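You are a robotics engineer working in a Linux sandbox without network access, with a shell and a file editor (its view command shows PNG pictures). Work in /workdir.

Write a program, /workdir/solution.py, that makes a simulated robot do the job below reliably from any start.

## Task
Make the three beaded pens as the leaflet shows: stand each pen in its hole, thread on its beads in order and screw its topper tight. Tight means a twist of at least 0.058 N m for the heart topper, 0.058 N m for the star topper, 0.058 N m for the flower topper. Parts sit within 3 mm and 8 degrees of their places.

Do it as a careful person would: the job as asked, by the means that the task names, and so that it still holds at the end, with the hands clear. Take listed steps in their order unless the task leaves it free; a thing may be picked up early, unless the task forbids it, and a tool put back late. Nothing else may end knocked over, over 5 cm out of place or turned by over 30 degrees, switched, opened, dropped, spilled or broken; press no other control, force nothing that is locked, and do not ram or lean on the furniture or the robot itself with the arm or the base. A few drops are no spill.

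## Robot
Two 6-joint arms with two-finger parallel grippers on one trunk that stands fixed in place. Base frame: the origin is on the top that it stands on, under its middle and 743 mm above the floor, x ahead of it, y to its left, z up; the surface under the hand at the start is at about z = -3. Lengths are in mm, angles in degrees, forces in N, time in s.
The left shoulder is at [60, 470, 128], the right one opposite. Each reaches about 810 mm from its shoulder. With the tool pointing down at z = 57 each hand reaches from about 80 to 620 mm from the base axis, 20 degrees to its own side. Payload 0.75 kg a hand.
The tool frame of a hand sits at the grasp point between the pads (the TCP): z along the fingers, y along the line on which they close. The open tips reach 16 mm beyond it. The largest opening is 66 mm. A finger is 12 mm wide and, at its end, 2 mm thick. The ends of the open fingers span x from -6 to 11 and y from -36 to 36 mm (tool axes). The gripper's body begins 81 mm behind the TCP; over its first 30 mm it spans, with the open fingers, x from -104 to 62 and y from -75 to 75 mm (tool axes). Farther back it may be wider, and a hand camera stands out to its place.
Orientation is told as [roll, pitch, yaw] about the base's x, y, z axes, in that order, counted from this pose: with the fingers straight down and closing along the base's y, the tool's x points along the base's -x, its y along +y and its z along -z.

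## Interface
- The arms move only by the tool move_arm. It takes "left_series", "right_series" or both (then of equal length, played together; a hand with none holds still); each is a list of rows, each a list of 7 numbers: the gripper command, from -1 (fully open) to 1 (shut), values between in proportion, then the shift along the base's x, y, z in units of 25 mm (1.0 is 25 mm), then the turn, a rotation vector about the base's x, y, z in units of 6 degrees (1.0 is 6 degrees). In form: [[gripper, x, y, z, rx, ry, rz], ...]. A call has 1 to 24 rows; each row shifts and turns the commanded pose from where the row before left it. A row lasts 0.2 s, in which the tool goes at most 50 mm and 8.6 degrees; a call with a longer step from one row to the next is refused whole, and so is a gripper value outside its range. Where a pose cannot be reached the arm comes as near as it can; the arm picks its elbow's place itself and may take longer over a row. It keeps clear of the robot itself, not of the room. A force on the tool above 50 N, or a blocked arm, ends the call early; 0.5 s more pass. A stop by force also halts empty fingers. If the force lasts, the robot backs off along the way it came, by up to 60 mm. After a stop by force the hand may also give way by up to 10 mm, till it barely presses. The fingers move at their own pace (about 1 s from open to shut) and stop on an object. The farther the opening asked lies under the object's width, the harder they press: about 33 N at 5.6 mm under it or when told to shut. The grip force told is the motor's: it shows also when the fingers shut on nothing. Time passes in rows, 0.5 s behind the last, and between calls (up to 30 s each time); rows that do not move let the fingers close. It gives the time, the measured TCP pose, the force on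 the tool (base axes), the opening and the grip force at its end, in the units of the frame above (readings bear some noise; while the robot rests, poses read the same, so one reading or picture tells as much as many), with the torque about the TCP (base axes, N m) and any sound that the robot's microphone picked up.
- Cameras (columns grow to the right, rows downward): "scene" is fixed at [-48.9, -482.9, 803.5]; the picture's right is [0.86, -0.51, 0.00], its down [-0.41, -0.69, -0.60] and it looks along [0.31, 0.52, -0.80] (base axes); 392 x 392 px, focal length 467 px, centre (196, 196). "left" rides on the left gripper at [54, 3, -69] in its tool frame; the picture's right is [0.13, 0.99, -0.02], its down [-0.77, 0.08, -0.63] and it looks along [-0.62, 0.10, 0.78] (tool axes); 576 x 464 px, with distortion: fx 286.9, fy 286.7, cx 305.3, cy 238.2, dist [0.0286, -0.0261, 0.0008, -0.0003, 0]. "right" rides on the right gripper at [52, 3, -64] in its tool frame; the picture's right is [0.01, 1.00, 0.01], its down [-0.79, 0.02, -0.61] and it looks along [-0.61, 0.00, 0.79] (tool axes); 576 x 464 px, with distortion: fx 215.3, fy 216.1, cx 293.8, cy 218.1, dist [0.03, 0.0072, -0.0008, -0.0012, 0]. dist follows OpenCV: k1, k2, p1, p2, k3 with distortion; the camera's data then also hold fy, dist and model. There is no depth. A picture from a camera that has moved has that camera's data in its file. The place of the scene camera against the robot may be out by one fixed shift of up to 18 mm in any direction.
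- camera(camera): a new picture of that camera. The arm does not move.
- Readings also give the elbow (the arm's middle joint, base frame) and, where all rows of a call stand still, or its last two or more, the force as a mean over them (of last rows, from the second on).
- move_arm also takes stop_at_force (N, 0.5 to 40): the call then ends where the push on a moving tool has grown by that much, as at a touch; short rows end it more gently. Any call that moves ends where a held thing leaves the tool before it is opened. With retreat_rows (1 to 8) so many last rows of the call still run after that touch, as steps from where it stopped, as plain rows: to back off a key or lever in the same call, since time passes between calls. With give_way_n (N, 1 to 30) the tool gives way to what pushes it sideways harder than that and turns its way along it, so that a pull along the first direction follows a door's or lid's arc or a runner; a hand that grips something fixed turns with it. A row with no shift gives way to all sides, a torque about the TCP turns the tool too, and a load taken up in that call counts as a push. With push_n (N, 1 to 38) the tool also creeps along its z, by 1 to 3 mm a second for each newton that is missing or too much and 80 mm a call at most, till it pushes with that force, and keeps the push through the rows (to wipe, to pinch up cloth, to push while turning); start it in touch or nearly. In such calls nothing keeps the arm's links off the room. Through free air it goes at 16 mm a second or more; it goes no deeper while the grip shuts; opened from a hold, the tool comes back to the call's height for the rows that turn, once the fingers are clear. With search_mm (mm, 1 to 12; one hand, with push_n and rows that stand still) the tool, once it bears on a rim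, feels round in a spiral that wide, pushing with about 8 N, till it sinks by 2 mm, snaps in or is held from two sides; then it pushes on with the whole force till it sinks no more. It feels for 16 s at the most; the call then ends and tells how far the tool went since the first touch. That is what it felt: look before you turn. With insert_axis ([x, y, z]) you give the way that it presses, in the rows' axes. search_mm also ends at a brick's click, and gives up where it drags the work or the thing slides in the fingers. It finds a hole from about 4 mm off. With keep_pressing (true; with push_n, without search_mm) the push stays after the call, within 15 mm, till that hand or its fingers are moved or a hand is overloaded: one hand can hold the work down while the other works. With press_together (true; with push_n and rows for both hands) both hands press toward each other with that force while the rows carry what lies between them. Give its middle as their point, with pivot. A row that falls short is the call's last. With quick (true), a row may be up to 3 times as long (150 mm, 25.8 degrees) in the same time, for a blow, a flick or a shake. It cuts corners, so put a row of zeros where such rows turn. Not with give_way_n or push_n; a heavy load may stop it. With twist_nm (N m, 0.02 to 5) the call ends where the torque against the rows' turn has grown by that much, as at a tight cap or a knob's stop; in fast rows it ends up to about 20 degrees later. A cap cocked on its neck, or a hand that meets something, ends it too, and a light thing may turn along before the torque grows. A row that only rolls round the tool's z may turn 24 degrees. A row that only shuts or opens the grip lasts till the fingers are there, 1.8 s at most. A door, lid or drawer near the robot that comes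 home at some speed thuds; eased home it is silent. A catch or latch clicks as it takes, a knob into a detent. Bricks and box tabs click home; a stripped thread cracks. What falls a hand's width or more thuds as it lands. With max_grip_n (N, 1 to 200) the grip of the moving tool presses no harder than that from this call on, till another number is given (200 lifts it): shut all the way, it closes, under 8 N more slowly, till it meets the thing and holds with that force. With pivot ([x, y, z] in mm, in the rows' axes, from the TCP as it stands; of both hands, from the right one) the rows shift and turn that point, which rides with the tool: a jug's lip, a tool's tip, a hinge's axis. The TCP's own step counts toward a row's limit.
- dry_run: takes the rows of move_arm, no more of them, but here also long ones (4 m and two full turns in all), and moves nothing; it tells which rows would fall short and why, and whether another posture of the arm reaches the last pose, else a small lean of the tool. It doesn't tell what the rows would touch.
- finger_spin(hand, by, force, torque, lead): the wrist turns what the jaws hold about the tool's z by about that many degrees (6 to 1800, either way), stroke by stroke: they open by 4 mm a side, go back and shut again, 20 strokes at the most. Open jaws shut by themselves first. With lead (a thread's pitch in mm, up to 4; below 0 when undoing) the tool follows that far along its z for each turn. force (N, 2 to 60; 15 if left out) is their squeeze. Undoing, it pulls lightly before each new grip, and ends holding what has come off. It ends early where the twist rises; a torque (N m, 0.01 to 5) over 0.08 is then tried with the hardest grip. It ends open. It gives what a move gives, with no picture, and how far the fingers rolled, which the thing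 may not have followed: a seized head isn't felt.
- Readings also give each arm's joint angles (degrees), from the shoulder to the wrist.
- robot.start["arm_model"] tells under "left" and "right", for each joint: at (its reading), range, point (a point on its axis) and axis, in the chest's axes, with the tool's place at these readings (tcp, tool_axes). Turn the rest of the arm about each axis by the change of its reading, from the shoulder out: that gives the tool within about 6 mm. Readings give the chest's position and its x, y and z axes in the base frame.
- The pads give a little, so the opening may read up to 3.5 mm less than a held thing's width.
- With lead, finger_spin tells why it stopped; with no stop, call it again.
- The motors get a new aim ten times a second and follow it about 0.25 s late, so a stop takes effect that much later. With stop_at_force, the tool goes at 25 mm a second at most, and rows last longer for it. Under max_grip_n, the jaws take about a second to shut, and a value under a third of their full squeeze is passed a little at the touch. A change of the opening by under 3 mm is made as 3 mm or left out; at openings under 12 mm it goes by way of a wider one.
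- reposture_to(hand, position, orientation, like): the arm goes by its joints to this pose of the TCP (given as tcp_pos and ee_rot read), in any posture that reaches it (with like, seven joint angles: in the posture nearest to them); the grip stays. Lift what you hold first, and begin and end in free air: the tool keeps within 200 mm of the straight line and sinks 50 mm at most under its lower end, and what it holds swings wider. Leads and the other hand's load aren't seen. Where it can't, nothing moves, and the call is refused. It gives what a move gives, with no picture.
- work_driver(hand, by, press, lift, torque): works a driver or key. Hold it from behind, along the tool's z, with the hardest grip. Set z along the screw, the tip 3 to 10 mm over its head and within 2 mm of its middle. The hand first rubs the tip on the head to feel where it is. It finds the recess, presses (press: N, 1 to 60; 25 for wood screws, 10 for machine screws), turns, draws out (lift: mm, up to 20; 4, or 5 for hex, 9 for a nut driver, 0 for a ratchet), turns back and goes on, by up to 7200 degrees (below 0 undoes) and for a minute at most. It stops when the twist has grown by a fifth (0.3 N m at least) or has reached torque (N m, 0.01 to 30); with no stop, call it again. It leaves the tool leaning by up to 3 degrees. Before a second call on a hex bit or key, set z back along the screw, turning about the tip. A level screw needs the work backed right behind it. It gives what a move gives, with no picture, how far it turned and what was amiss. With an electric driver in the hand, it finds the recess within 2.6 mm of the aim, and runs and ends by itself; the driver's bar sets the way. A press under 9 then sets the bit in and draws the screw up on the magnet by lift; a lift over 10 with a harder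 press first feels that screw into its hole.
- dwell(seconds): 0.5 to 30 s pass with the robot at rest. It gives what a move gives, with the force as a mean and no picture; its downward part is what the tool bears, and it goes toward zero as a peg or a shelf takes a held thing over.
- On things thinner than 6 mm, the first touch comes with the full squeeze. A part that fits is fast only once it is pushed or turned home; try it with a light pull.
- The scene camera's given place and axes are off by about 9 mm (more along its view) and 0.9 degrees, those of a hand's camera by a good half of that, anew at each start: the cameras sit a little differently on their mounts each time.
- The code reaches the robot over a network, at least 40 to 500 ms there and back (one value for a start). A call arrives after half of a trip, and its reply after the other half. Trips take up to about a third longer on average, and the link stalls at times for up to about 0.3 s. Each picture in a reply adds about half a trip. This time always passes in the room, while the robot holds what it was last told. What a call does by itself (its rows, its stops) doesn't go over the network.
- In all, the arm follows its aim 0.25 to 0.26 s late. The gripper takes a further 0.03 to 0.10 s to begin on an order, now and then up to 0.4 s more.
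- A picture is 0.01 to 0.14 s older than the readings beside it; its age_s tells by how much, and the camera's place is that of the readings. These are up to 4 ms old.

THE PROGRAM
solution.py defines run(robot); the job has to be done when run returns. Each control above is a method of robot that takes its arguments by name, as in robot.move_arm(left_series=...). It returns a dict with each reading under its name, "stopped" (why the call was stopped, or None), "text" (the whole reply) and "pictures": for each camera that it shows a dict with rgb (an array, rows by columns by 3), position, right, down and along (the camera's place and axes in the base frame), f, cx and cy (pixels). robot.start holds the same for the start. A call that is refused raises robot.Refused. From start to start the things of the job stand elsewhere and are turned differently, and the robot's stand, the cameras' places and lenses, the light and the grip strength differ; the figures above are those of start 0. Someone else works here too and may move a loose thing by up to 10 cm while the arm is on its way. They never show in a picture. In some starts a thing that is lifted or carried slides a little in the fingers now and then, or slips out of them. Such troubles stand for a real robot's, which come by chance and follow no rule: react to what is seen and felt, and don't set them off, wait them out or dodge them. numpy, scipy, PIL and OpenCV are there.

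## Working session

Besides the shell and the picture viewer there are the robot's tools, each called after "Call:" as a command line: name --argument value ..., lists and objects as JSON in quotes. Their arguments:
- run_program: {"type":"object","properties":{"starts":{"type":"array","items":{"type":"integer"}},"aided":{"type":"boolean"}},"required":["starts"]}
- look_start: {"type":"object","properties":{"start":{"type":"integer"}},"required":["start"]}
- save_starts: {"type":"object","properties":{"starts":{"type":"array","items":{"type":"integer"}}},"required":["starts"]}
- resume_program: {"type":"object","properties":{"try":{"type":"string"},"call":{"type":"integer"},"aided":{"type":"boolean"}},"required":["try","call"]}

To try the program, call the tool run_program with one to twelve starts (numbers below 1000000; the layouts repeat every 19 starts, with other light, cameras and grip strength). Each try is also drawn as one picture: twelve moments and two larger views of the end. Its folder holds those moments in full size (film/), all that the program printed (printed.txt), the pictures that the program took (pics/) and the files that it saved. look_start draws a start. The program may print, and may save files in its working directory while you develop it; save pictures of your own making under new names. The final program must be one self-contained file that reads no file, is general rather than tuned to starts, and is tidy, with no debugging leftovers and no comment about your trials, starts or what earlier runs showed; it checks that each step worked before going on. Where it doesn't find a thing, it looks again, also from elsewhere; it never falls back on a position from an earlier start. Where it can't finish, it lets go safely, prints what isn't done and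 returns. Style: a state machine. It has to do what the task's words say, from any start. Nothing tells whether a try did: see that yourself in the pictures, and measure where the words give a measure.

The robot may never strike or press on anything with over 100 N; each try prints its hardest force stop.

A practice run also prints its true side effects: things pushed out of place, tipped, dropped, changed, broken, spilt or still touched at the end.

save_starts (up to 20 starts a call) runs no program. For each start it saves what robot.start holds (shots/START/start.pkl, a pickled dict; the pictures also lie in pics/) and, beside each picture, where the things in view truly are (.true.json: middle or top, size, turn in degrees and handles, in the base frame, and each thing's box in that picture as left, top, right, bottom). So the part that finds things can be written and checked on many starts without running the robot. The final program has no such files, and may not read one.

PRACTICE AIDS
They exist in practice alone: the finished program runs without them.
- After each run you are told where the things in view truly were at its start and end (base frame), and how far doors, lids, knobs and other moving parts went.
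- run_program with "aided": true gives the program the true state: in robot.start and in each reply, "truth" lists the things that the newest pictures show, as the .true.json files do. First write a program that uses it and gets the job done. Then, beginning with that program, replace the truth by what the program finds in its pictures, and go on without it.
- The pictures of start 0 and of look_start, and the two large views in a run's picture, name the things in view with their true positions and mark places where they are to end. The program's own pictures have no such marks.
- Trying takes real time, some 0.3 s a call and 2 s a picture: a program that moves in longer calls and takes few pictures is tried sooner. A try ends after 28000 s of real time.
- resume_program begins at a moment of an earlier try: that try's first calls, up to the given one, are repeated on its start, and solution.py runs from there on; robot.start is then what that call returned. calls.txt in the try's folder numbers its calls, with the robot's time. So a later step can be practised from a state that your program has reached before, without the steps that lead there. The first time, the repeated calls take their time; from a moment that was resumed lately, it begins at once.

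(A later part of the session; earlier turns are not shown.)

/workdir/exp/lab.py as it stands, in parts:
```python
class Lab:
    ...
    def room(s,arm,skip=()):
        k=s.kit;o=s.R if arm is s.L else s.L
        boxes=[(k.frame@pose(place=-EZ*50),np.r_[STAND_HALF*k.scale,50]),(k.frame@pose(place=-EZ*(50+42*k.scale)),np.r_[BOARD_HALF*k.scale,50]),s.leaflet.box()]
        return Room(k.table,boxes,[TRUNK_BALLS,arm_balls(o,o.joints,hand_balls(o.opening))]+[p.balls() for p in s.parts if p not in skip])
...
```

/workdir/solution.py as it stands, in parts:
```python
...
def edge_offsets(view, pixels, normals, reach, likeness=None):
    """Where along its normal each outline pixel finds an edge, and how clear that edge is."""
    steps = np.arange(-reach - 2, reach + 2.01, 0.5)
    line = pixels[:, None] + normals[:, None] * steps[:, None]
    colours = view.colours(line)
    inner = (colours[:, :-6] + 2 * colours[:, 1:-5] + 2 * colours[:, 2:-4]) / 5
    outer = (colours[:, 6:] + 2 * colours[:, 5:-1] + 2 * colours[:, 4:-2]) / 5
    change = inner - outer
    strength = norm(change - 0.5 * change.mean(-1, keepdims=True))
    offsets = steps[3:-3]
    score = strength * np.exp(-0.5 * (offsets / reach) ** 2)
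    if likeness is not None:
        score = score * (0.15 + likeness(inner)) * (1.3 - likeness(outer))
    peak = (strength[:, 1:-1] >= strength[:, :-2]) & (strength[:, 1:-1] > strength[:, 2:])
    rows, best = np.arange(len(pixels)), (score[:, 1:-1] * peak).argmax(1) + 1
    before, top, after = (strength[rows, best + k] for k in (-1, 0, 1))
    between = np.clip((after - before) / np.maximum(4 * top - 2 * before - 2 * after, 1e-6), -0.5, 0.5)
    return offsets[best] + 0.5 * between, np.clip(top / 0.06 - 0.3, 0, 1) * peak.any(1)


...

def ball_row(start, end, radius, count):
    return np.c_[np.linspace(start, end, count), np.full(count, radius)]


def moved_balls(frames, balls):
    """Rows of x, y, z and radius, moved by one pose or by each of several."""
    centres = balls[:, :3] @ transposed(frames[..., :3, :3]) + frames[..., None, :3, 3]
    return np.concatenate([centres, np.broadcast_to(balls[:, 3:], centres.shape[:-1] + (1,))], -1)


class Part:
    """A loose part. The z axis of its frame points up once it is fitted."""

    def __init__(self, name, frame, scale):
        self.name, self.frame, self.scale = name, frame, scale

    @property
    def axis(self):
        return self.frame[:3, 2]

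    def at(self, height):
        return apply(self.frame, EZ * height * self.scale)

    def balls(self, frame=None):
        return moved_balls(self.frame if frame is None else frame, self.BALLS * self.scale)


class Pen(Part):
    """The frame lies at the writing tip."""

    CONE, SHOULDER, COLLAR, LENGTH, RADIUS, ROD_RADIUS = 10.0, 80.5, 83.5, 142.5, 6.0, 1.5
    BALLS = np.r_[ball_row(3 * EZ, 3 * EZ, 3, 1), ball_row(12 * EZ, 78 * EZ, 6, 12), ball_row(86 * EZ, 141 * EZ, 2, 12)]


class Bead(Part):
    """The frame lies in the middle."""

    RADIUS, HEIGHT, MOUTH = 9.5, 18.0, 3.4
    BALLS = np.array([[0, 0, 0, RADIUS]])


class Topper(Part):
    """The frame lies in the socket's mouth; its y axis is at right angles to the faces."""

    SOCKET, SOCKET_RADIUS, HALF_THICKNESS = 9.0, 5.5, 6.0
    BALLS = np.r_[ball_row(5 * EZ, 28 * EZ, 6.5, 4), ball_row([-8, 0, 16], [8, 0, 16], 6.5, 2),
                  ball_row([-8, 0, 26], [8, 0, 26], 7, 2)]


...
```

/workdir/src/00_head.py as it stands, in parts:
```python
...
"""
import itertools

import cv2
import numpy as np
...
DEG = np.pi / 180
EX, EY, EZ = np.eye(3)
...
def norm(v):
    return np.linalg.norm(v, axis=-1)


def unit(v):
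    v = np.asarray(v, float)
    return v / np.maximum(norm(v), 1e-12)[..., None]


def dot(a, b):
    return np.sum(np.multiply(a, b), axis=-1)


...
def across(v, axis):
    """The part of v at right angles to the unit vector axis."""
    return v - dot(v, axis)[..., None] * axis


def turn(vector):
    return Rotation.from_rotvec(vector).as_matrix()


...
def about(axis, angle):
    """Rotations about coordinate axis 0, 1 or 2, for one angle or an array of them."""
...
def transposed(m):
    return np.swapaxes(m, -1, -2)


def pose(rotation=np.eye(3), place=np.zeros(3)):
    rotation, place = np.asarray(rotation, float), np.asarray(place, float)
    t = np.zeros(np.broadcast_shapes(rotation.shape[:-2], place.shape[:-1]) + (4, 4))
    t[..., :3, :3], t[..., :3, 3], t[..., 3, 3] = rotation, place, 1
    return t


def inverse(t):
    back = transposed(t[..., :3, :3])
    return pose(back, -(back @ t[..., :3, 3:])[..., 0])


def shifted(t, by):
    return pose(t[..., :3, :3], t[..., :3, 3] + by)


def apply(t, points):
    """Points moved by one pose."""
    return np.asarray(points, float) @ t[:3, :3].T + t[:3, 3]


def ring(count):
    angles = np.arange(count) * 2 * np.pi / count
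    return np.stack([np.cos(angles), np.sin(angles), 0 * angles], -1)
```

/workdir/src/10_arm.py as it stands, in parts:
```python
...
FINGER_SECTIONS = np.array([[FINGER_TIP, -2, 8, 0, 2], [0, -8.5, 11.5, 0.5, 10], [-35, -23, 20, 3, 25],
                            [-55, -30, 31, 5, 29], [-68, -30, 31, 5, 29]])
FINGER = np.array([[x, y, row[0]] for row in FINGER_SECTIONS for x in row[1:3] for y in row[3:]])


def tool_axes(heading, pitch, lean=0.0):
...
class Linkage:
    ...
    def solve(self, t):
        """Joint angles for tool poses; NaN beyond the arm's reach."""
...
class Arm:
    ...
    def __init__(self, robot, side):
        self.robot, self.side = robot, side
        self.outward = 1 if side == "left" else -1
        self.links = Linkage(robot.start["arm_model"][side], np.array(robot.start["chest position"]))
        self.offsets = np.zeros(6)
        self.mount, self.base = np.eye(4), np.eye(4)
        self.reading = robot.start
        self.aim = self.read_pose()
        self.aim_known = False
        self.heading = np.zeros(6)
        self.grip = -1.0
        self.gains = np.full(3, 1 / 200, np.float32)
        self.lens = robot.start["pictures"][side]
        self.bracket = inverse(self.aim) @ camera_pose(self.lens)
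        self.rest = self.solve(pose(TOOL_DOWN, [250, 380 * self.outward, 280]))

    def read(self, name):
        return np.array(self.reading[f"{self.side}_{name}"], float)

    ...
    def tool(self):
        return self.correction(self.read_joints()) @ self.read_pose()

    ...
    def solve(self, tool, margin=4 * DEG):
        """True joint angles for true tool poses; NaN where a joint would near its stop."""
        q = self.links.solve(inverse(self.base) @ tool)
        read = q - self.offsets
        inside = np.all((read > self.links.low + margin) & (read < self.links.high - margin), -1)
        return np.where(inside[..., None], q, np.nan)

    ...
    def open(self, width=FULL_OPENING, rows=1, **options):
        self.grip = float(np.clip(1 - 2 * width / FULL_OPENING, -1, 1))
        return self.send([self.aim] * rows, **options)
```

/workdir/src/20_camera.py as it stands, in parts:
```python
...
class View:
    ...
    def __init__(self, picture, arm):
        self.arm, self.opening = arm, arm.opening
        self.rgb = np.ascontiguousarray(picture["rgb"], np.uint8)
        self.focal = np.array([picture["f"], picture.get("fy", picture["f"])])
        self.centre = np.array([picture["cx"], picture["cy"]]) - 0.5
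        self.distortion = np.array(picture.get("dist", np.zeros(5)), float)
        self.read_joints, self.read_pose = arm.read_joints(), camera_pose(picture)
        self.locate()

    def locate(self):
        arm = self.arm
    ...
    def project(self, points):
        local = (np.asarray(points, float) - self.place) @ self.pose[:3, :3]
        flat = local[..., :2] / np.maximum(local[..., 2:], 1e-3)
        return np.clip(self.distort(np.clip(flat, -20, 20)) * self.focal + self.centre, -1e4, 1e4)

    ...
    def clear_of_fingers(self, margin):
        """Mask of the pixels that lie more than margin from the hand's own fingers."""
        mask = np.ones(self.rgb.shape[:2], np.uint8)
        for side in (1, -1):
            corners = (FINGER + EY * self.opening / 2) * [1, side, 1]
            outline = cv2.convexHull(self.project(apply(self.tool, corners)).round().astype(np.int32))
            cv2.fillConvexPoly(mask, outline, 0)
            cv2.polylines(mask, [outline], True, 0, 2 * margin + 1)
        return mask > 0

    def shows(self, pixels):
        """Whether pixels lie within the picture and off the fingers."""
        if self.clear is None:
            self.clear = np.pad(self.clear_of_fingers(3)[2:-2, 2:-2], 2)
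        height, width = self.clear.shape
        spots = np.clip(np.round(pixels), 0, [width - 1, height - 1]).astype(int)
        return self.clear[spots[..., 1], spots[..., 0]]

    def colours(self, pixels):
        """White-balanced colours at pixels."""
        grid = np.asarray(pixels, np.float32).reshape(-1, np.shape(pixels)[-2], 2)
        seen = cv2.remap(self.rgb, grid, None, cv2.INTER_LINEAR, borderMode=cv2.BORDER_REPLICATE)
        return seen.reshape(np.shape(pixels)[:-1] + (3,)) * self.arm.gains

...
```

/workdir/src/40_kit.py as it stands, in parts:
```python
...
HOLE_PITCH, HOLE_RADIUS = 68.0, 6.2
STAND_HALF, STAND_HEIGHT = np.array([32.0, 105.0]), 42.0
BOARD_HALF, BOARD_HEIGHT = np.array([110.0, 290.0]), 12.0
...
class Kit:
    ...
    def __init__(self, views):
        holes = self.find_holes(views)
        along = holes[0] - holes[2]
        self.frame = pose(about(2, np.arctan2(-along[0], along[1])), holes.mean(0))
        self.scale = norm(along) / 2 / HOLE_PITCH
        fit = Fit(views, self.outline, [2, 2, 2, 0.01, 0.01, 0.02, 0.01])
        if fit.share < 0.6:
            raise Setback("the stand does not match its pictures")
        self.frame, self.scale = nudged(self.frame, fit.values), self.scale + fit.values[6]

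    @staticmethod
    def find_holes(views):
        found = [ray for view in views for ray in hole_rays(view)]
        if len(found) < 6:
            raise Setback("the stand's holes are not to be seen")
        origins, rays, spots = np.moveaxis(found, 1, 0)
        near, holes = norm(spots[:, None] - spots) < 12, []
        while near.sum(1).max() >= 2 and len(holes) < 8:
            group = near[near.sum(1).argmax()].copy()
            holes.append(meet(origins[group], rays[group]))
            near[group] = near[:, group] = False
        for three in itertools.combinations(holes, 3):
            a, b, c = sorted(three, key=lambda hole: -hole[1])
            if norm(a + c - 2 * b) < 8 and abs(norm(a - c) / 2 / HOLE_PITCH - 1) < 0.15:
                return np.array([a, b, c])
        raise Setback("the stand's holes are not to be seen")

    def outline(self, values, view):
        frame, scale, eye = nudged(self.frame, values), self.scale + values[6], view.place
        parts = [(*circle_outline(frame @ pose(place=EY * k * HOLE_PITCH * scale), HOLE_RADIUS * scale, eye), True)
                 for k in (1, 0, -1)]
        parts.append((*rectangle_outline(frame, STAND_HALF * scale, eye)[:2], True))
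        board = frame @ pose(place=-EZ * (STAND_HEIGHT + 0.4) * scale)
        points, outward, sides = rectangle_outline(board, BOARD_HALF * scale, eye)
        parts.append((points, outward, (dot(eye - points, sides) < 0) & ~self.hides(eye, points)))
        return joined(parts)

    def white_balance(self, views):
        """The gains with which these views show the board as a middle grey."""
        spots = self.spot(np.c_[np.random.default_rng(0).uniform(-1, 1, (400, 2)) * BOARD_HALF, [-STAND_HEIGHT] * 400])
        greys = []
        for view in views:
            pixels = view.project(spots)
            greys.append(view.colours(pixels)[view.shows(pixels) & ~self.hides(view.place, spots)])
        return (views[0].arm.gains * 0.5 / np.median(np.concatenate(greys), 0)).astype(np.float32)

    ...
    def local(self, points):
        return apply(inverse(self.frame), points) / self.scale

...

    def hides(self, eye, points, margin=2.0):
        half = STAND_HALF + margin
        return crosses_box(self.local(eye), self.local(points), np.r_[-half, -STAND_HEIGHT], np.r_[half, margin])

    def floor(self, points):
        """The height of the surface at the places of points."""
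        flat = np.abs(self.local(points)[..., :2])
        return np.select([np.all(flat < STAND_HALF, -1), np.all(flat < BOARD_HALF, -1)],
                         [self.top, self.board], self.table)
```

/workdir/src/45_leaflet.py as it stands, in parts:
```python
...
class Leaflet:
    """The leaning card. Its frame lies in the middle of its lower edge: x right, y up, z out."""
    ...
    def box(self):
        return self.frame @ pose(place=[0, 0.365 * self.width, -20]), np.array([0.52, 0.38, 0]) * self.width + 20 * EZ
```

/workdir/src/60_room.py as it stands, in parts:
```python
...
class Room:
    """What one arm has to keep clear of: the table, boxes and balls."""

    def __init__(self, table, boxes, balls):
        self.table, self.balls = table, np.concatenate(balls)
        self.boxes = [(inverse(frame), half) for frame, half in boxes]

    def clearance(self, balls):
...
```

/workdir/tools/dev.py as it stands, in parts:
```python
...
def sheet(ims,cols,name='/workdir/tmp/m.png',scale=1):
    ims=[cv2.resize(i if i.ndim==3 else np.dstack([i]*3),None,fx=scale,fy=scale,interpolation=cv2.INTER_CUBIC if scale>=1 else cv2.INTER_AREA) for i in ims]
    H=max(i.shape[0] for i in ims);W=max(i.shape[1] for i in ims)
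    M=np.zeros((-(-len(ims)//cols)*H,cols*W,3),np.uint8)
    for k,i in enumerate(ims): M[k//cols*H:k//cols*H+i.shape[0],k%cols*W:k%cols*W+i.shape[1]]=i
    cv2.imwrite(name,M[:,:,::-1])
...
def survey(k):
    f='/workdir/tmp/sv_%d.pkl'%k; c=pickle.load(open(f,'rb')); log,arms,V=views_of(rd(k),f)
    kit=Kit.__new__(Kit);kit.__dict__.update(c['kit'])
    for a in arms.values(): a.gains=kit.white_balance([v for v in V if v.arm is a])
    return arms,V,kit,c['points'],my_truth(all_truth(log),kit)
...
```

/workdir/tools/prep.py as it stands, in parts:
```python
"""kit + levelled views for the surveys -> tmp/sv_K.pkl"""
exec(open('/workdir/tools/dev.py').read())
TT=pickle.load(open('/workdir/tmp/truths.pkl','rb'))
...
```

View /workdir/tmp/m.png

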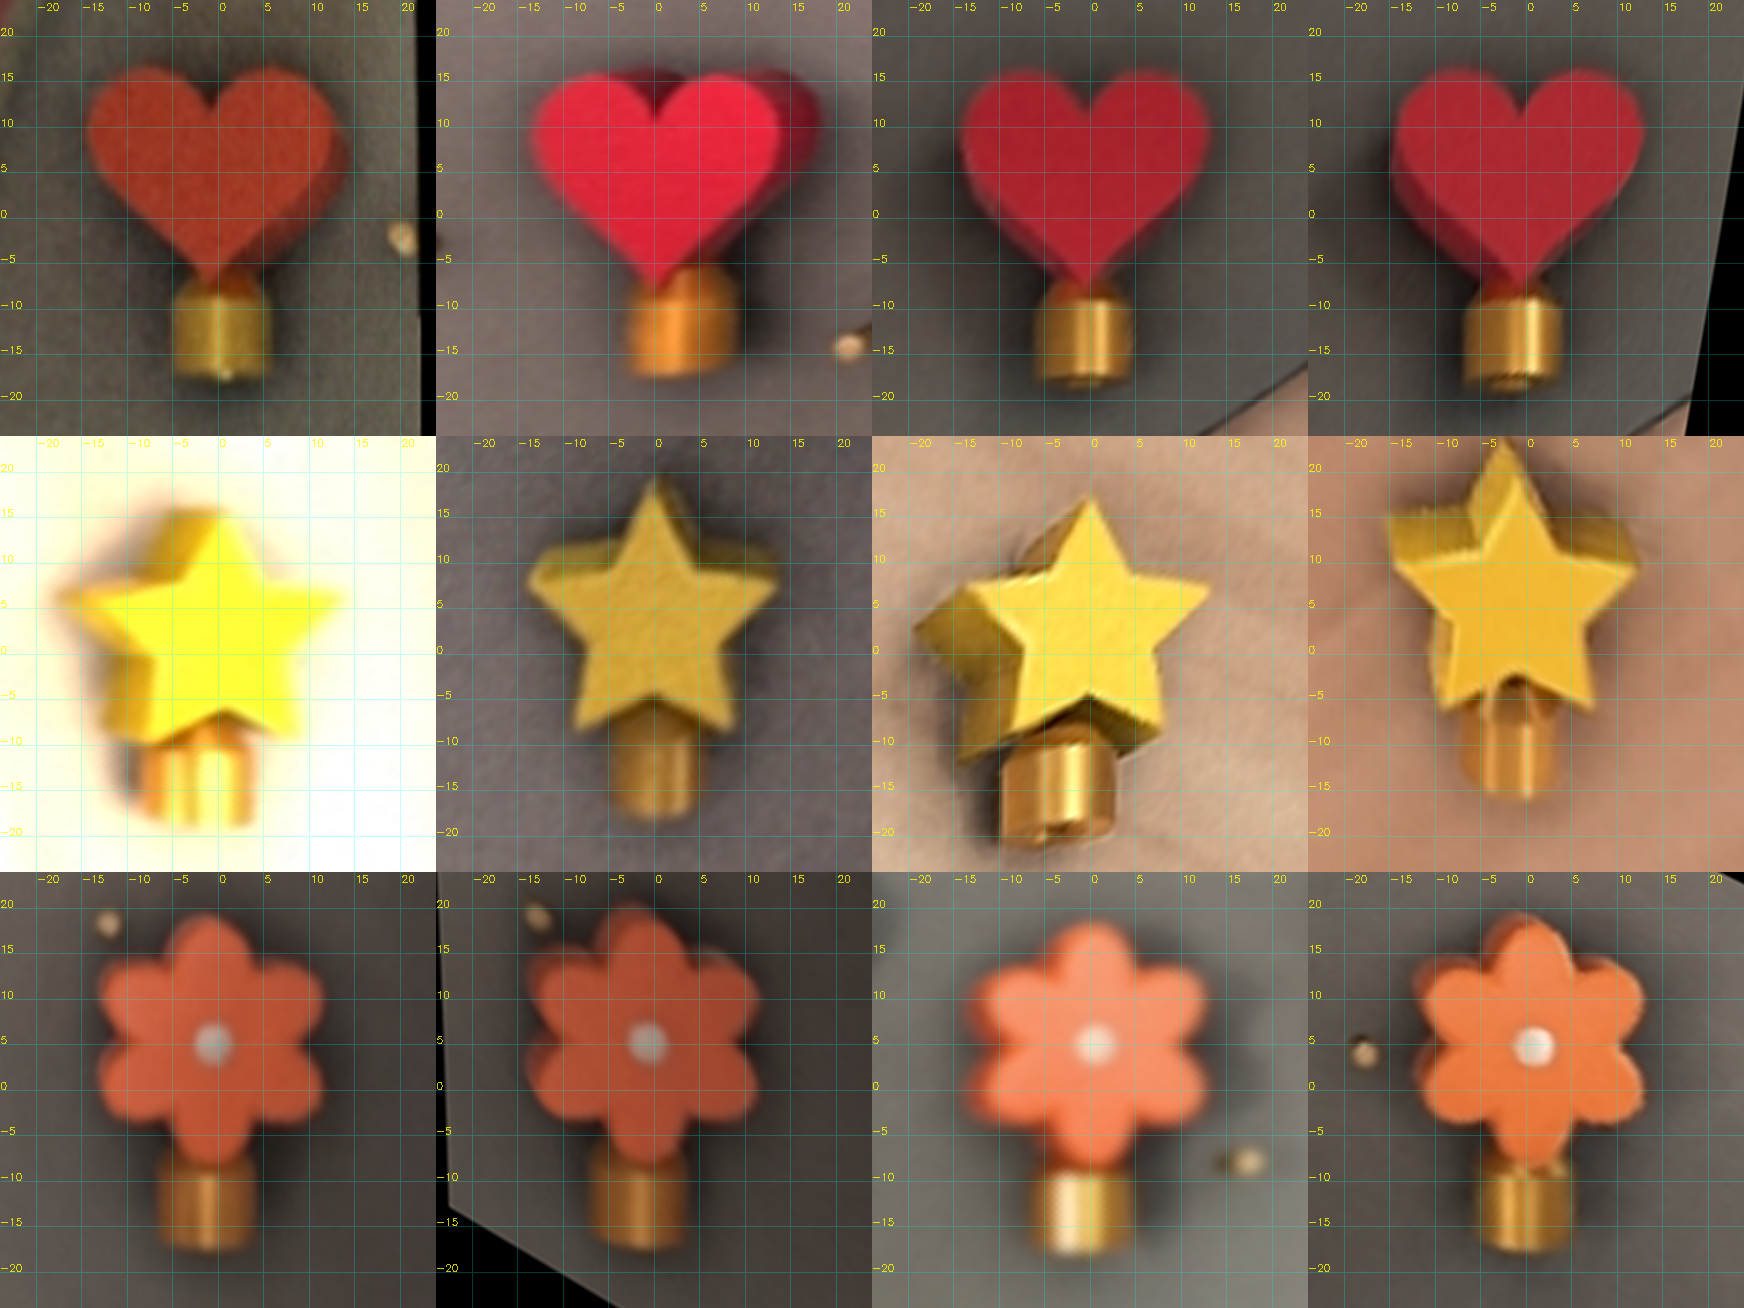

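```bash
cd /workdir && cat > src/05_colours.py <<'E'
# --------------------------------------------------------------------------- colours

# Hue and its tolerance in degrees, least and most saturation, and least brightness of each
# paint, in a picture that shows the board as a middle grey.
PAINTS = {
    "any": (0, 999, -1, 2, -1),
    "white": (0, 999, -1, 0.22, 0.22),
    "red": (357, 19, 0.58, 2, 0.10),
    "pink": (334, 28, 0.28, 0.68, 0.14),
    "purple": (270, 30, 0.22, 2, 0.12),
    "blue": (217, 20, 0.33, 2, 0.12),
    "teal": (168, 32, 0.30, 2, 0.10),
    "yellow": (50, 19, 0.50, 2, 0.14),
    "orange": (22, 15, 0.50, 2, 0.14),
    "brass": (38, 22, 0.48, 2, 0.14),
}
PAINT = {name: index for index, name in enumerate(PAINTS)}
WOODY_PAINTS = [PAINT["yellow"], PAINT["orange"], PAINT["brass"]]


def ramp(value, middle, width):
    return np.clip((value - middle) / width + 0.5, 0, 1)


def hsv(colours):
    flat = np.asarray(colours, np.float32).reshape(1, -1, 3)
    return np.moveaxis(cv2.cvtColor(flat, cv2.COLOR_RGB2HSV).reshape(np.shape(colours)), -1, 0)


def likeness(colours, paints):
    """How well colours suit rows of a palette, from 0 to 1."""
    hue, saturation, value = hsv(colours)
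    middle, tolerance, pale, rich, dark = np.moveaxis(paints, -1, 0)
    return (ramp(tolerance, np.abs((hue - middle + 180) % 360 - 180), 10) * ramp(value, dark, 0.08)
            * ramp(saturation, pale, 0.14) * ramp(rich, saturation, 0.1))


E
cat > src/30_fit.py <<'E'
# --------------------------------------------------------------------------- fitting shapes to pictures

class Outline(NamedTuple):
    """Points on a shape's edges as one camera sees them."""

    points: np.ndarray
    outward: np.ndarray     # normals of the planes in which the camera's rays graze the edges
    seen: np.ndarray
    paints: np.ndarray      # what lies on the inner side

    @staticmethod
    def of(points, outward, seen=True, paint="any"):
        points, outward = np.broadcast_arrays(points, outward)
        shape = points.shape[:-1]
        return Outline(points, outward, np.broadcast_to(seen, shape), np.full(shape, PAINT[paint]))

    @staticmethod
    def joined(outlines):
        return Outline(*(np.concatenate(field, axis) for field, axis in zip(zip(*outlines), (-2, -2, -1, -1))))

    def placed(self, frames, scale):
        axes = transposed(frames[..., :3, :3])
        return self._replace(points=scale * self.points @ axes + frames[..., None, :3, 3], outward=self.outward @ axes)

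    def only(self, which):
        return self._replace(seen=self.seen & which)


def eye_in(frames, scale, view):
    """The camera's place in a shape's own frame and size, shaped to go with rows of points."""
    return (view.place - frames[..., None, :3, 3]) @ frames[..., :3, :3] / scale


def rim(eye, points, tangents, outward, seen=True, paint="any"):
    """Sharp edges; outward only tells which side is the outer one."""
    normals = unit(np.cross(tangents, points - eye))
    return Outline.of(points, normals * np.where(dot(normals, outward) < 0, -1, 1)[..., None], seen, paint)


def circle(eye, middle, radius, count, outward=0.0, paint="any"):
    spokes = ring(count)
    return rim(eye, middle + radius * spokes, np.cross(EZ, spokes), spokes + outward, True, paint)


def rectangle(eye, half, height, count):
    """A level rectangle, and which of its sides face the camera."""
    sides = np.repeat(ring(4), count, 0)
    tangents = np.cross(EZ, sides)
    points = (sides + tangents * np.tile(np.linspace(-0.94, 0.94, count), 4)[:, None]) * [*half, 0] + height * EZ
    return rim(eye, points, tangents, sides), dot(eye - points, sides) > 0


def flanks(eye, heights, radii, paint="any"):
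    """Both flanks of something round the z axis."""
    heights, radii = (np.repeat(column, 2)[:, None] for column in np.broadcast_arrays(heights, radii))
    toward = eye * [1, 1, 0]
    near = np.minimum(radii / norm(toward)[..., None], 0.9)
    outward = unit(toward) * near + np.cross(EZ, unit(toward)) * np.sqrt(1 - near ** 2) * np.resize([1, -1], radii.shape)
    return Outline.of(heights * EZ + radii * outward, outward, near[..., 0] < 0.6, paint)


def nudged(frames, values):
    """Frames shifted and turned in their own axes."""
    return frames @ pose(turn(values[..., 3:6]), values[..., :3])


def crosses_box(start, ends, half):
    """Whether the lines from start to ends pass through a box round the origin."""
    with np.errstate(divide="ignore", invalid="ignore"):
        a, b = (-half - start) / (ends - start), (half - start) / (ends - start)
    return np.maximum(np.minimum(a, b).max(-1), 0) < np.minimum(np.maximum(a, b).min(-1), 1)


def crosses_balls(start, ends, balls):
    """Whether the lines from start to ends pass through any of some balls on their way."""
    centres, length = balls[:, :3] - start, norm(ends - start)[..., None]
    along = (ends - start) / length @ centres.T
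    return np.any((along > 0) & (along < length) & (dot(centres, centres) - along ** 2 < balls[:, 3] ** 2), -1)


def contrast(inner, outer):
    change = inner - outer
    return norm(change - 0.5 * change.mean(-1, keepdims=True))


def edge_offsets(view, pixels, normals, paints, reach):
    """Where along its normal each outline pixel finds an edge, and how clear that edge is."""
    steps = np.arange(-reach - 2, reach + 2.01, 0.5)
    colours = view.colours(pixels[:, None] + normals[:, None] * steps[:, None])
    inner = (colours[:, :-6] + 2 * colours[:, 1:-5] + 2 * colours[:, 2:-4]) / 5
    outer = (colours[:, 6:] + 2 * colours[:, 5:-1] + 2 * colours[:, 4:-2]) / 5
    strength, offsets = contrast(inner, outer), steps[3:-3]
    suits = view.likeness(inner, paints[:, None])
    score = (np.sqrt(strength) * np.exp(-0.5 * (offsets / reach) ** 2)
             * (0.15 + suits) * (1.5 - view.likeness(outer, paints[:, None])))
    peak = (strength[:, 1:-1] >= strength[:, :-2]) & (strength[:, 1:-1] > strength[:, 2:])
    rows, best = np.arange(len(pixels)), (score[:, 1:-1] * peak).argmax(1) + 1
    before, top, after = (strength[rows, best + k] for k in (-1, 0, 1))
    between = np.clip((after - before) / np.maximum(4 * top - 2 * before - 2 * after, 1e-6), -0.5, 0.5)
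    return offsets[best] + 0.5 * between, ramp(top, 0.045, 0.05) * peak.any(1) * (0.3 + 0.7 * suits[rows, best])


class Fit:
    """Fits the free values of outline(values, view) to the edges in some views.

    The values start at zero and are expected within about spread. share tells how much of the
    outline ends on an edge, and doubt how uncertain the values are.
    """

    def __init__(self, views, outline, spread, reaches=(5, 3, 2, 1.5)):
        spread = np.asarray(spread, float)
        self.values, self.share, self.count, self.doubt = np.zeros(len(spread)), 0.0, 0, spread
        for reach in reaches:
            found = [self.measure(view, outline, spread, reach) for view in views]
            slopes, offsets, clear = (np.concatenate(part) for part in zip(*found))
            if len(offsets) < 6:
                return
            change = np.zeros(len(spread))
            for softness in np.geomspace(1.5 * reach, max(0.35 * reach, 0.7), 5):
                weights = clear / (1 + ((offsets - slopes @ change) / softness) ** 2) ** 2
                system = slopes.T * weights @ slopes + np.eye(len(spread))
                change = np.linalg.solve(system, slopes.T * weights @ offsets - self.values / spread)
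            self.values = self.values + change * spread
            agreeing = clear * (np.abs(offsets - slopes @ change) < 1.0)
            self.share, self.count = agreeing.mean(), agreeing.sum()
            self.doubt = np.sqrt(np.diag(np.linalg.inv(system))) * spread

    def measure(self, view, outline, spread, reach):
        points, outward, seen, paints = outline(self.values, view)
        seen = seen & view.sees(points)
        if not seen.any():
            return np.zeros((0, len(spread))), np.zeros(0), np.zeros(0)
        points, outward = points[seen], outward[seen]
        pixels = view.project(points)
        along = unit(view.project(points + 0.05 * unit(np.cross(outward, points - view.place))) - pixels)
        normals = unit(across(view.project(points + 0.05 * outward) - pixels, along))
        moved = [outline(self.values + step, view).points[seen] for step in np.diag(spread) * 1e-4]
        slopes = dot(view.project(np.array(moved)) - pixels, normals).T / 1e-4
        offsets, clear = edge_offsets(view, pixels, normals, paints[seen], reach)
        return slopes, offsets, clear


E
cat > src/50_parts.py <<'E'
# --------------------------------------------------------------------------- the parts

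class Part:
    """A loose part. The z axis of its frame points up once it is fitted."""

    BALLS = np.zeros((0, 4))    # its rough shape
    MIDDLE = 0.0                # height of the middle of its coloured body
    LYING = 0.0                 # height of its axis where it lies on a surface

    def __init__(self, colour, scale):
        self.colour, self.scale, self.frame = colour, scale, None

    def __str__(self):
        return f"{self.colour} {type(self).__name__.lower()}"

    @property
    def axis(self):
        return self.frame[:3, 2]

    @property
    def middle(self):
        return self.at(self.MIDDLE)

    def at(self, height):
        return apply(self.frame, EZ * height * self.scale)

    def balls(self, frame=None):
        return moved_balls(self.frame if frame is None else frame, self.BALLS * self.scale)

    def silhouette(self, eye):
        """The outer edges of its coloured pieces, in its own frame and size."""
        raise NotImplementedError

    def details(self, eye):
        """Further edges that help a close fit."""
        return []

    def outline(self, frames, view, detailed=True):
        eye = eye_in(frames, self.scale, view)
        return Outline.joined([self.silhouette(eye)] + (self.details(eye) if detailed else [])).placed(frames, self.scale)

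    def nudged(self, frames, values):
        """Frames shifted, and turned about the part's middle."""
        middle = pose(place=EZ * self.MIDDLE * self.scale)
        return nudged(frames @ middle, values) @ inverse(middle)

    def resting(self, spot):
        """The ways in which it may rest with its middle over a spot of a surface."""
        axes = about(2, np.arange(0, 360, 15) * DEG) @ about(0, 90 * DEG)
        return pose(axes, spot + (EZ * self.LYING - axes[..., 2] * self.MIDDLE) * self.scale)

    def match(self, frames, views, step=1.3):
        """For each of some frames, how well the views show the part there, from 0 to 1."""
        total, count = 0.0, 0.0
        for view in views:
            points, outward, seen, paints = self.outline(frames, view, False)
            offset = outward * max(step, 1.3 * view.grain(points.reshape(-1, 3)[0]))
            inner, outer = view.colours(view.project(points - offset)), view.colours(view.project(points + offset))
            score = view.likeness(inner, paints) * (0.2 + 0.8 * ramp(contrast(inner, outer), 0.08, 0.12))
            if self.colour != "white":
                score = score * (1 - 0.6 * view.likeness(outer, paints))
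            visible = view.sees(points)
            total = total + np.sum(seen * np.where(visible, score, 0.1), -1)
            count = count + np.sum(seen * np.where(visible, 1, 0.3), -1)
        return total / np.maximum(count, 1)

    def search(self, frames, views, spread, rounds=5, chains=6):
        """The few best frames near some first guesses, best first, by a narrowing random search."""
        rng = np.random.default_rng(0)
        frames = frames[np.argsort(-self.match(frames, views, 2.2))[:chains]]
        for narrowing in 0.62 ** np.arange(rounds):
            steps = rng.normal(size=(len(frames), 30, 6)) * spread * narrowing
            steps[:, 0] = 0
            tried = self.nudged(np.repeat(frames, 30, 0), steps.reshape(-1, 6))
            scores = self.match(tried, views, max(2.2 * narrowing, 0.9)).reshape(-1, 30)
            frames = tried[np.arange(len(frames)) * 30 + scores.argmax(1)][np.argsort(-scores.max(1))]
        return frames

    def fitted(self, frames, views, spread):
        """The best of some frames after a fit to the edges, and how well it then suits the views."""
        results = []
        for k, frame in enumerate(frames):
            if not any(self.same(frame, earlier) for earlier in frames[:k]):
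                fit = Fit(views, lambda values, view: self.outline(self.nudged(frame, values), view),
                          spread, (3, 2, 1.5))
                better = self.nudged(frame, fit.values)
                results.append((better, float(fit.share + self.match(better, views)) / 2))
        return max(results, key=lambda result: result[1])

    def same(self, frame, other):
        return norm(self.balls(frame) - self.balls(other)).max() < 5


class Pen(Part):
    """The frame lies at the writing tip."""

    CONE, BARREL, COLLAR, LENGTH = 10.0, 80.5, 83.5, 142.5      # heights at which its pieces end
    RADIUS, ROD_RADIUS = 6.0, 1.5
    MIDDLE, LYING = 45.0, RADIUS
    BALLS = np.r_[[[0, 0, 3, 3]], ball_row(12 * EZ, 78 * EZ, RADIUS, 12), ball_row(86 * EZ, 141 * EZ, 1.8, 12)]

    def silhouette(self, eye):
        near = dot(ring(12), unit(eye * [1, 1, 0])) > 0.4
        return Outline.joined([flanks(eye, np.linspace(self.CONE + 2, self.BARREL - 2, 12), self.RADIUS, self.colour),
                               circle(eye, self.CONE * EZ, self.RADIUS, 12, -99 * EZ, self.colour).only(near),
                               circle(eye, self.BARREL * EZ, self.RADIUS, 12, 99 * EZ, self.colour).only(near)])

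    def details(self, eye):
        return [flanks(eye, np.linspace(self.COLLAR + 3, self.LENGTH - 1, 20), self.ROD_RADIUS)]


class Bead(Part):
    """The frame lies in the middle."""

    RADIUS, HEIGHT, MOUTH = 9.5, 18.0, 3.4
    LYING = 9.2
    BALLS = np.array([[0, 0, 0, RADIUS]])

    def silhouette(self, eye):
        toward, near = unit(eye), self.RADIUS / np.maximum(norm(eye), 20)[..., None]
        side = unit(np.cross(toward, [0.53, 0.31, 0.79]))
        spokes = ring(28)[:, :1] * side + ring(28)[:, 1:2] * np.cross(toward, side)
        outward = toward * near + spokes * np.sqrt(1 - near ** 2)
        return Outline.of(self.RADIUS * outward, outward, True, self.colour)

    def resting(self, spot):
        return pose(place=spot + EZ * self.LYING * self.scale)[None]


def heart_shape():
    t = np.linspace(0, 2 * np.pi, 40, endpoint=False)
    t = t + 0.38 * np.sin(2 * t) * np.abs(np.cos(t))
    rise = 13 * np.cos(t) - 5 * np.cos(2 * t) - 2 * np.cos(3 * t) - np.cos(4 * t)
    return np.c_[13.6 * np.sin(t) ** 3, 0 * t, 22.9 + 0.85 * rise]


def star_shape():
    corners = ring(10)[:, [1, 2, 0]] * np.resize([15.0, 7.5], (10, 1)) + 21 * EZ
    return np.linspace(corners, np.roll(corners, -1, 0), 4, endpoint=False, axis=1).reshape(-1, 3)


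def flower_shape():
    petals = 9 + 4.5 * np.abs(np.cos(np.arange(48) * np.pi / 8))
    return ring(48)[:, [1, 2, 0]] * petals[:, None] + 22.5 * EZ


class Topper(Part):
    """The frame lies in the socket's mouth; its y axis is at right angles to the faces."""

    SOCKET, SOCKET_RADIUS, HALF_THICKNESS = 8.5, 5.5, 6.0
    MIDDLE, LYING = 21.0, HALF_THICKNESS
    # By colour: the name, the face's outline and the height at which it is widest.
    KINDS = {"red": ("heart", heart_shape(), 26.3), "yellow": ("star", star_shape(), 25.6),
             "orange": ("flower", flower_shape(), 27.0)}

    def __init__(self, colour, scale):
        super().__init__(colour, scale)
        self.name, self.corners, self.widest = self.KINDS[colour]
        self.width = np.ptp(self.corners[:, 0]) * scale
        following = np.roll(self.corners, -1, 0)
        self.edge, self.tangents = (self.corners + following) / 2, unit(following - self.corners)
        self.normals = np.cross(self.tangents, EY)
        spokes = self.corners - self.MIDDLE * EZ
        self.bearings, self.reaches = np.arctan2(spokes[:, 0], spokes[:, 2]), norm(spokes)
        rim_balls = self.corners[::4] - 5 * unit(spokes[::4])
        self.BALLS = np.r_[ball_row(5 * EZ, self.MIDDLE * EZ, 6, 3), np.c_[rim_balls, [5.5] * len(rim_balls)]]

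    def __str__(self):
        return f"{self.name} topper"

    def passes(self, eye, points):
        """Whether the camera's rays through points pass the body by."""
        rays = eye - points
        slope = rays / np.where(np.abs(rays[..., 1:2]) < 1, 1, rays[..., 1:2])
        free = True
        for y in np.linspace(-1, 1, 4) * self.HALF_THICKNESS:
            spot = points + slope * (y - points[..., 1:2]) - self.MIDDLE * EZ
            reach = np.interp(np.arctan2(spot[..., 0], spot[..., 2]), self.bearings, self.reaches, period=2 * np.pi)
            free = free & (np.hypot(spot[..., 0], spot[..., 2]) > reach)
        return free

    def face_edges(self, eye, outer):
        """The faces' edges that bound the body's picture, or the near face's edges within it."""
        near = np.where(eye[..., 1:2] > 0, 1, -1) * EY
        turned_to = dot(self.normals, unit(eye - self.edge))
        face = np.where(turned_to[..., None] > 0, -near, near) if outer else near
        points = self.edge + face * self.HALF_THICKNESS
        if outer:
            return rim(eye, points, self.tangents, self.normals + face,
                       self.passes(eye, points + 0.8 * self.normals), self.colour)
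        return rim(eye, points, self.tangents, self.normals, (turned_to > 0.25) & (np.abs(unit(eye)[..., 1]) > 0.3))

    def silhouette(self, eye):
        turned_to = dot(self.normals, eye - self.edge) > 0
        outward = self.normals + np.roll(self.normals, 1, 0)
        ends = ((turned_to != np.roll(turned_to, 1, -1)) & (self.reaches > 11) & (self.corners[:, 2] > 12)
                & (np.abs(unit(eye)[..., 1]) < 0.75))
        mouth = (dot(ring(12), eye) > 0) == (eye[..., 2] > 0)
        socket = Outline.joined([flanks(eye, np.linspace(1, self.SOCKET - 1.5, 4), self.SOCKET_RADIUS, "brass"),
                                 circle(eye, 0, self.SOCKET_RADIUS, 12, -EZ, "brass").only(mouth)])
        return Outline.joined([self.face_edges(eye, True), socket.only(self.passes(eye, socket.points)),
                               rim(eye, self.corners, EY, outward, ends, self.colour)])

    def details(self, eye):
        return [self.face_edges(eye, False)]

    def resting(self, spot):
        return np.r_[super().resting(spot), pose(about(2, np.arange(0, 180, 20) * DEG), spot)]


E
python3 - <<'E'
s=open('src/00_head.py').read()
s=s.replace("import itertools\n","import itertools\nfrom typing import NamedTuple\n")
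s+='''def ball_row(start, end, radius, count):
    """Balls along a line, as rows of x, y, z and radius."""
    return np.c_[np.linspace(start, end, count), np.full(count, radius)]


def moved_balls(frames, balls):
    """Balls moved by one pose or by each of several."""
    centres = balls[:, :3] @ transposed(frames[..., :3, :3]) + frames[..., None, :3, 3]
    return np.concatenate([centres, np.broadcast_to(balls[:, 3:], centres.shape[:-1] + (1,))], -1)


'''
open('src/00_head.py','w').write(s)
s=open('src/10_arm.py').read()
s=s.replace('''        self.gains = np.full(3, 1 / 200, np.float32)
''','''        self.gains = np.full(3, 1 / 200, np.float32)
        self.palette = np.array(list(PAINTS.values()), np.float32)
''')
s=s.replace('''FINGER = np.array([[x, y, row[0]] for row in FINGER_SECTIONS for x in row[1:3] for y in row[3:]])
''','''FINGER = np.array([[x, y, row[0]] for row in FINGER_SECTIONS for x in row[1:3] for y in row[3:]])
CARRIAGE = np.array(list(itertools.product((-30, 31), (12, 50), (-52, -72))))
''')
open('src/10_arm.py','w').write(s)
s=open('src/20_camera.py').read()
s=s.replace('''        for side in (1, -1):
            corners = (FINGER + EY''','''        for side, piece in itertools.product((1, -1), (FINGER, CARRIAGE)):
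            corners = (piece + EY''')
s=s.replace('''    def colours(self, pixels):''','''    def sees(self, points):
        """Whether points are in the picture, with no finger, box or ball of self.hiding before them."""
        pixels = self.project(points)
        between = np.abs((points - self.tool[:3, 3]) @ self.tool[:3, 1]) < self.opening / 2 + 1.5
        inside = np.all((pixels > 2) & (pixels < np.array(self.rgb.shape[1::-1]) - 3), -1)
        return (self.shows(pixels) | between & inside) & ~self.hiding.hides(self.place, points)

    def grain(self, points):
        """The size of a pixel at points."""
        return np.maximum((points - self.place) @ self.pose[:3, 2], 20) / self.focal[0]

    def likeness(self, colours, paints):
        return likeness(colours, self.arm.palette[paints])

    def colours(self, pixels):''')
s=s.replace('''        self.locate()

    def locate''','''        self.hiding = Room()
        self.locate()

    def locate''')
open('src/20_camera.py','w').write(s)
s=open('src/60_room.py').read()
s=s.replace('''    def __init__(self, table, boxes, balls):
        self.table, self.balls = table, np.concatenate(balls)
        self.boxes = [(inverse(frame), half) for frame, half in boxes]
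''','''    def __init__(self, table=-np.inf, boxes=(), balls=()):
        self.table, self.balls = table, np.concatenate([np.zeros((0, 4)), *balls])
        self.boxes = [(inverse(frame), half) for frame, half in boxes]

    def hides(self, eye, points):
        """Whether a box or ball lies between an eye and points."""
        hidden = np.zeros(points.shape[:-1], bool)
        for back, half in self.boxes:
            hidden |= crosses_box(apply(back, eye), apply(back, points), half)
        flat = points.reshape(-1, 3)
        middle = flat.mean(0)
        aside = norm(across(self.balls[:, :3] - eye, unit(middle - eye))) - self.balls[:, 3]
        return hidden | crosses_balls(eye, points, self.balls[aside < norm(flat - middle).max()])
''')
open('src/60_room.py','w').write(s)
s=open('src/40_kit.py').read()
a=s.index('    def outline(self');b=s.index('    def white_balance')
s=s[:a]+'''    @staticmethod
    def stand_outline(frames, scale, view):
        eye = eye_in(frames, scale, view)
        holes = [circle(eye, EY * k * HOLE_PITCH, HOLE_RADIUS, 16) for k in (1, 0, -1)]
        foot, facing = rectangle(eye, STAND_HALF, 0.6 - STAND_HEIGHT, 6)
        return Outline.joined([*holes, rectangle(eye, STAND_HALF, 0, 16)[0], foot.only(facing)]).placed(frames, scale)

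    def outline(self, values, view):
        frame, scale = nudged(self.frame, values), self.scale + values[6]
        board, facing = rectangle(eye_in(frame, scale, view), BOARD_HALF, -STAND_HEIGHT - 0.4, 16)
        board = board.placed(frame, scale)
        return Outline.joined([self.stand_outline(frame, scale, view),
                               board.only(~facing & ~self.hides(view.place, board.points))])

'''+s[b:]
a=s.index('    def hides(self');b=s.index('    def floor')
s=s[:a]+'''    def stand_box(self, margin=0.0):
        half = np.r_[STAND_HALF, STAND_HEIGHT] * self.scale
        return self.frame @ pose(place=-EZ * half[2]), half + margin

    def board_box(self):
        return self.board_frame @ pose(place=-EZ * 50), np.r_[BOARD_HALF * self.scale, 50]

    def hides(self, eye, points):
        return Room(boxes=[self.stand_box(2)]).hides(eye, points)

'''+s[b:]
s=s.replace('''        flat = np.abs(self.local(points)[..., :2])
        return np.select([np.all(flat < STAND_HALF, -1), np.all(flat < BOARD_HALF, -1)],
                         [self.top, self.board], self.table)''','''        over = [np.all(np.abs(apply(inverse(frame), points)[..., :2]) < half * self.scale, -1)
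                for frame, half in ((self.frame, STAND_HALF), (self.board_frame, BOARD_HALF))]
        return np.select(over, [self.top, self.board], self.table)''')
s=s.replace('''self.scale + fit.values[6]

''','''self.scale + fit.values[6]
        self.board_frame = self.frame @ pose(place=-EZ * STAND_HEIGHT * self.scale)

''',1)
open('src/40_kit.py','w').write(s)
s=open('tools/dev.py').read()
s=s.replace("kit.__dict__.update(c['kit'])\n","kit.__dict__.update(c['kit']);kit.board_frame=shifted(kit.frame,-EZ*42*kit.scale)\n    for v in V: v.hiding=Room(boxes=[kit.stand_box(-1.5)])\n")
s+='''def draw(v,outl,size=70,zoom=3,centre=None,show=True):
    """zoomed crop with outline points"""
    ok=outl.seen&v.sees(outl.points);px=v.project(outl.points);c=px[outl.seen].mean(0) if centre is None else v.project(centre)
    M=np.array([[-zoom,0,c[0]*zoom+size*zoom/2],[0,-zoom,c[1]*zoom+size*zoom/2]])
    im=cv2.warpAffine((v.rgb*v.arm.gains*230).clip(0,255).astype(np.uint8),M,(int(size*zoom),)*2,flags=cv2.INTER_CUBIC)
    if show:
        for p in px[ok]@M[:,:2].T+M[:,2]: cv2.circle(im,(int(p[0]*16),int(p[1]*16)),16,(0,255,0),-1,cv2.LINE_AA,4)
    return im
def label(im,t): cv2.putText(im,t,(2,12),0,.42,(0,0,0),3);cv2.putText(im,t,(2,12),0,.42,(255,255,0),1);return im
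'''
open('tools/dev.py','w').write(s)
E
cat > tmp/a.py <<'E'
exec(open('/workdir/tools/dev.py').read())
ims=[]
for k in (0,10,14,7):
    arms,V,kit,P,T=survey(k);lf=Leaflet(P,kit)
    x,y=np.meshgrid(np.arange(700,-100,-3.),np.arange(640,-640,-3.),indexing='ij');G=np.stack([x,y,0*x],-1);G[...,2]=kit.floor(G)+9
    t=time.time();W=1e-9;C=0;room=Room(boxes=[kit.stand_box(2),lf.box()])
    for v in V:
        px=v.project(G);d=v.place-G;w=v.shows(px)*ramp(unit(d)[...,2],.55,.4)/norm(d)**2*4e4
        w[w>0]*=~room.hides(v.place,G[w>0])
        C=C+v.colours(px)*w[...,None];W=W+w[...,None]
    print(time.time()-t)
    ims.append((C/W*230).clip(0,255).astype(np.uint8))
sheet(ims,2,scale=2.2)
E
python3 tmp/a.py
```

```text
0.7546570301055908
0.7255346775054932
0.6606686115264893
0.6934103965759277
```

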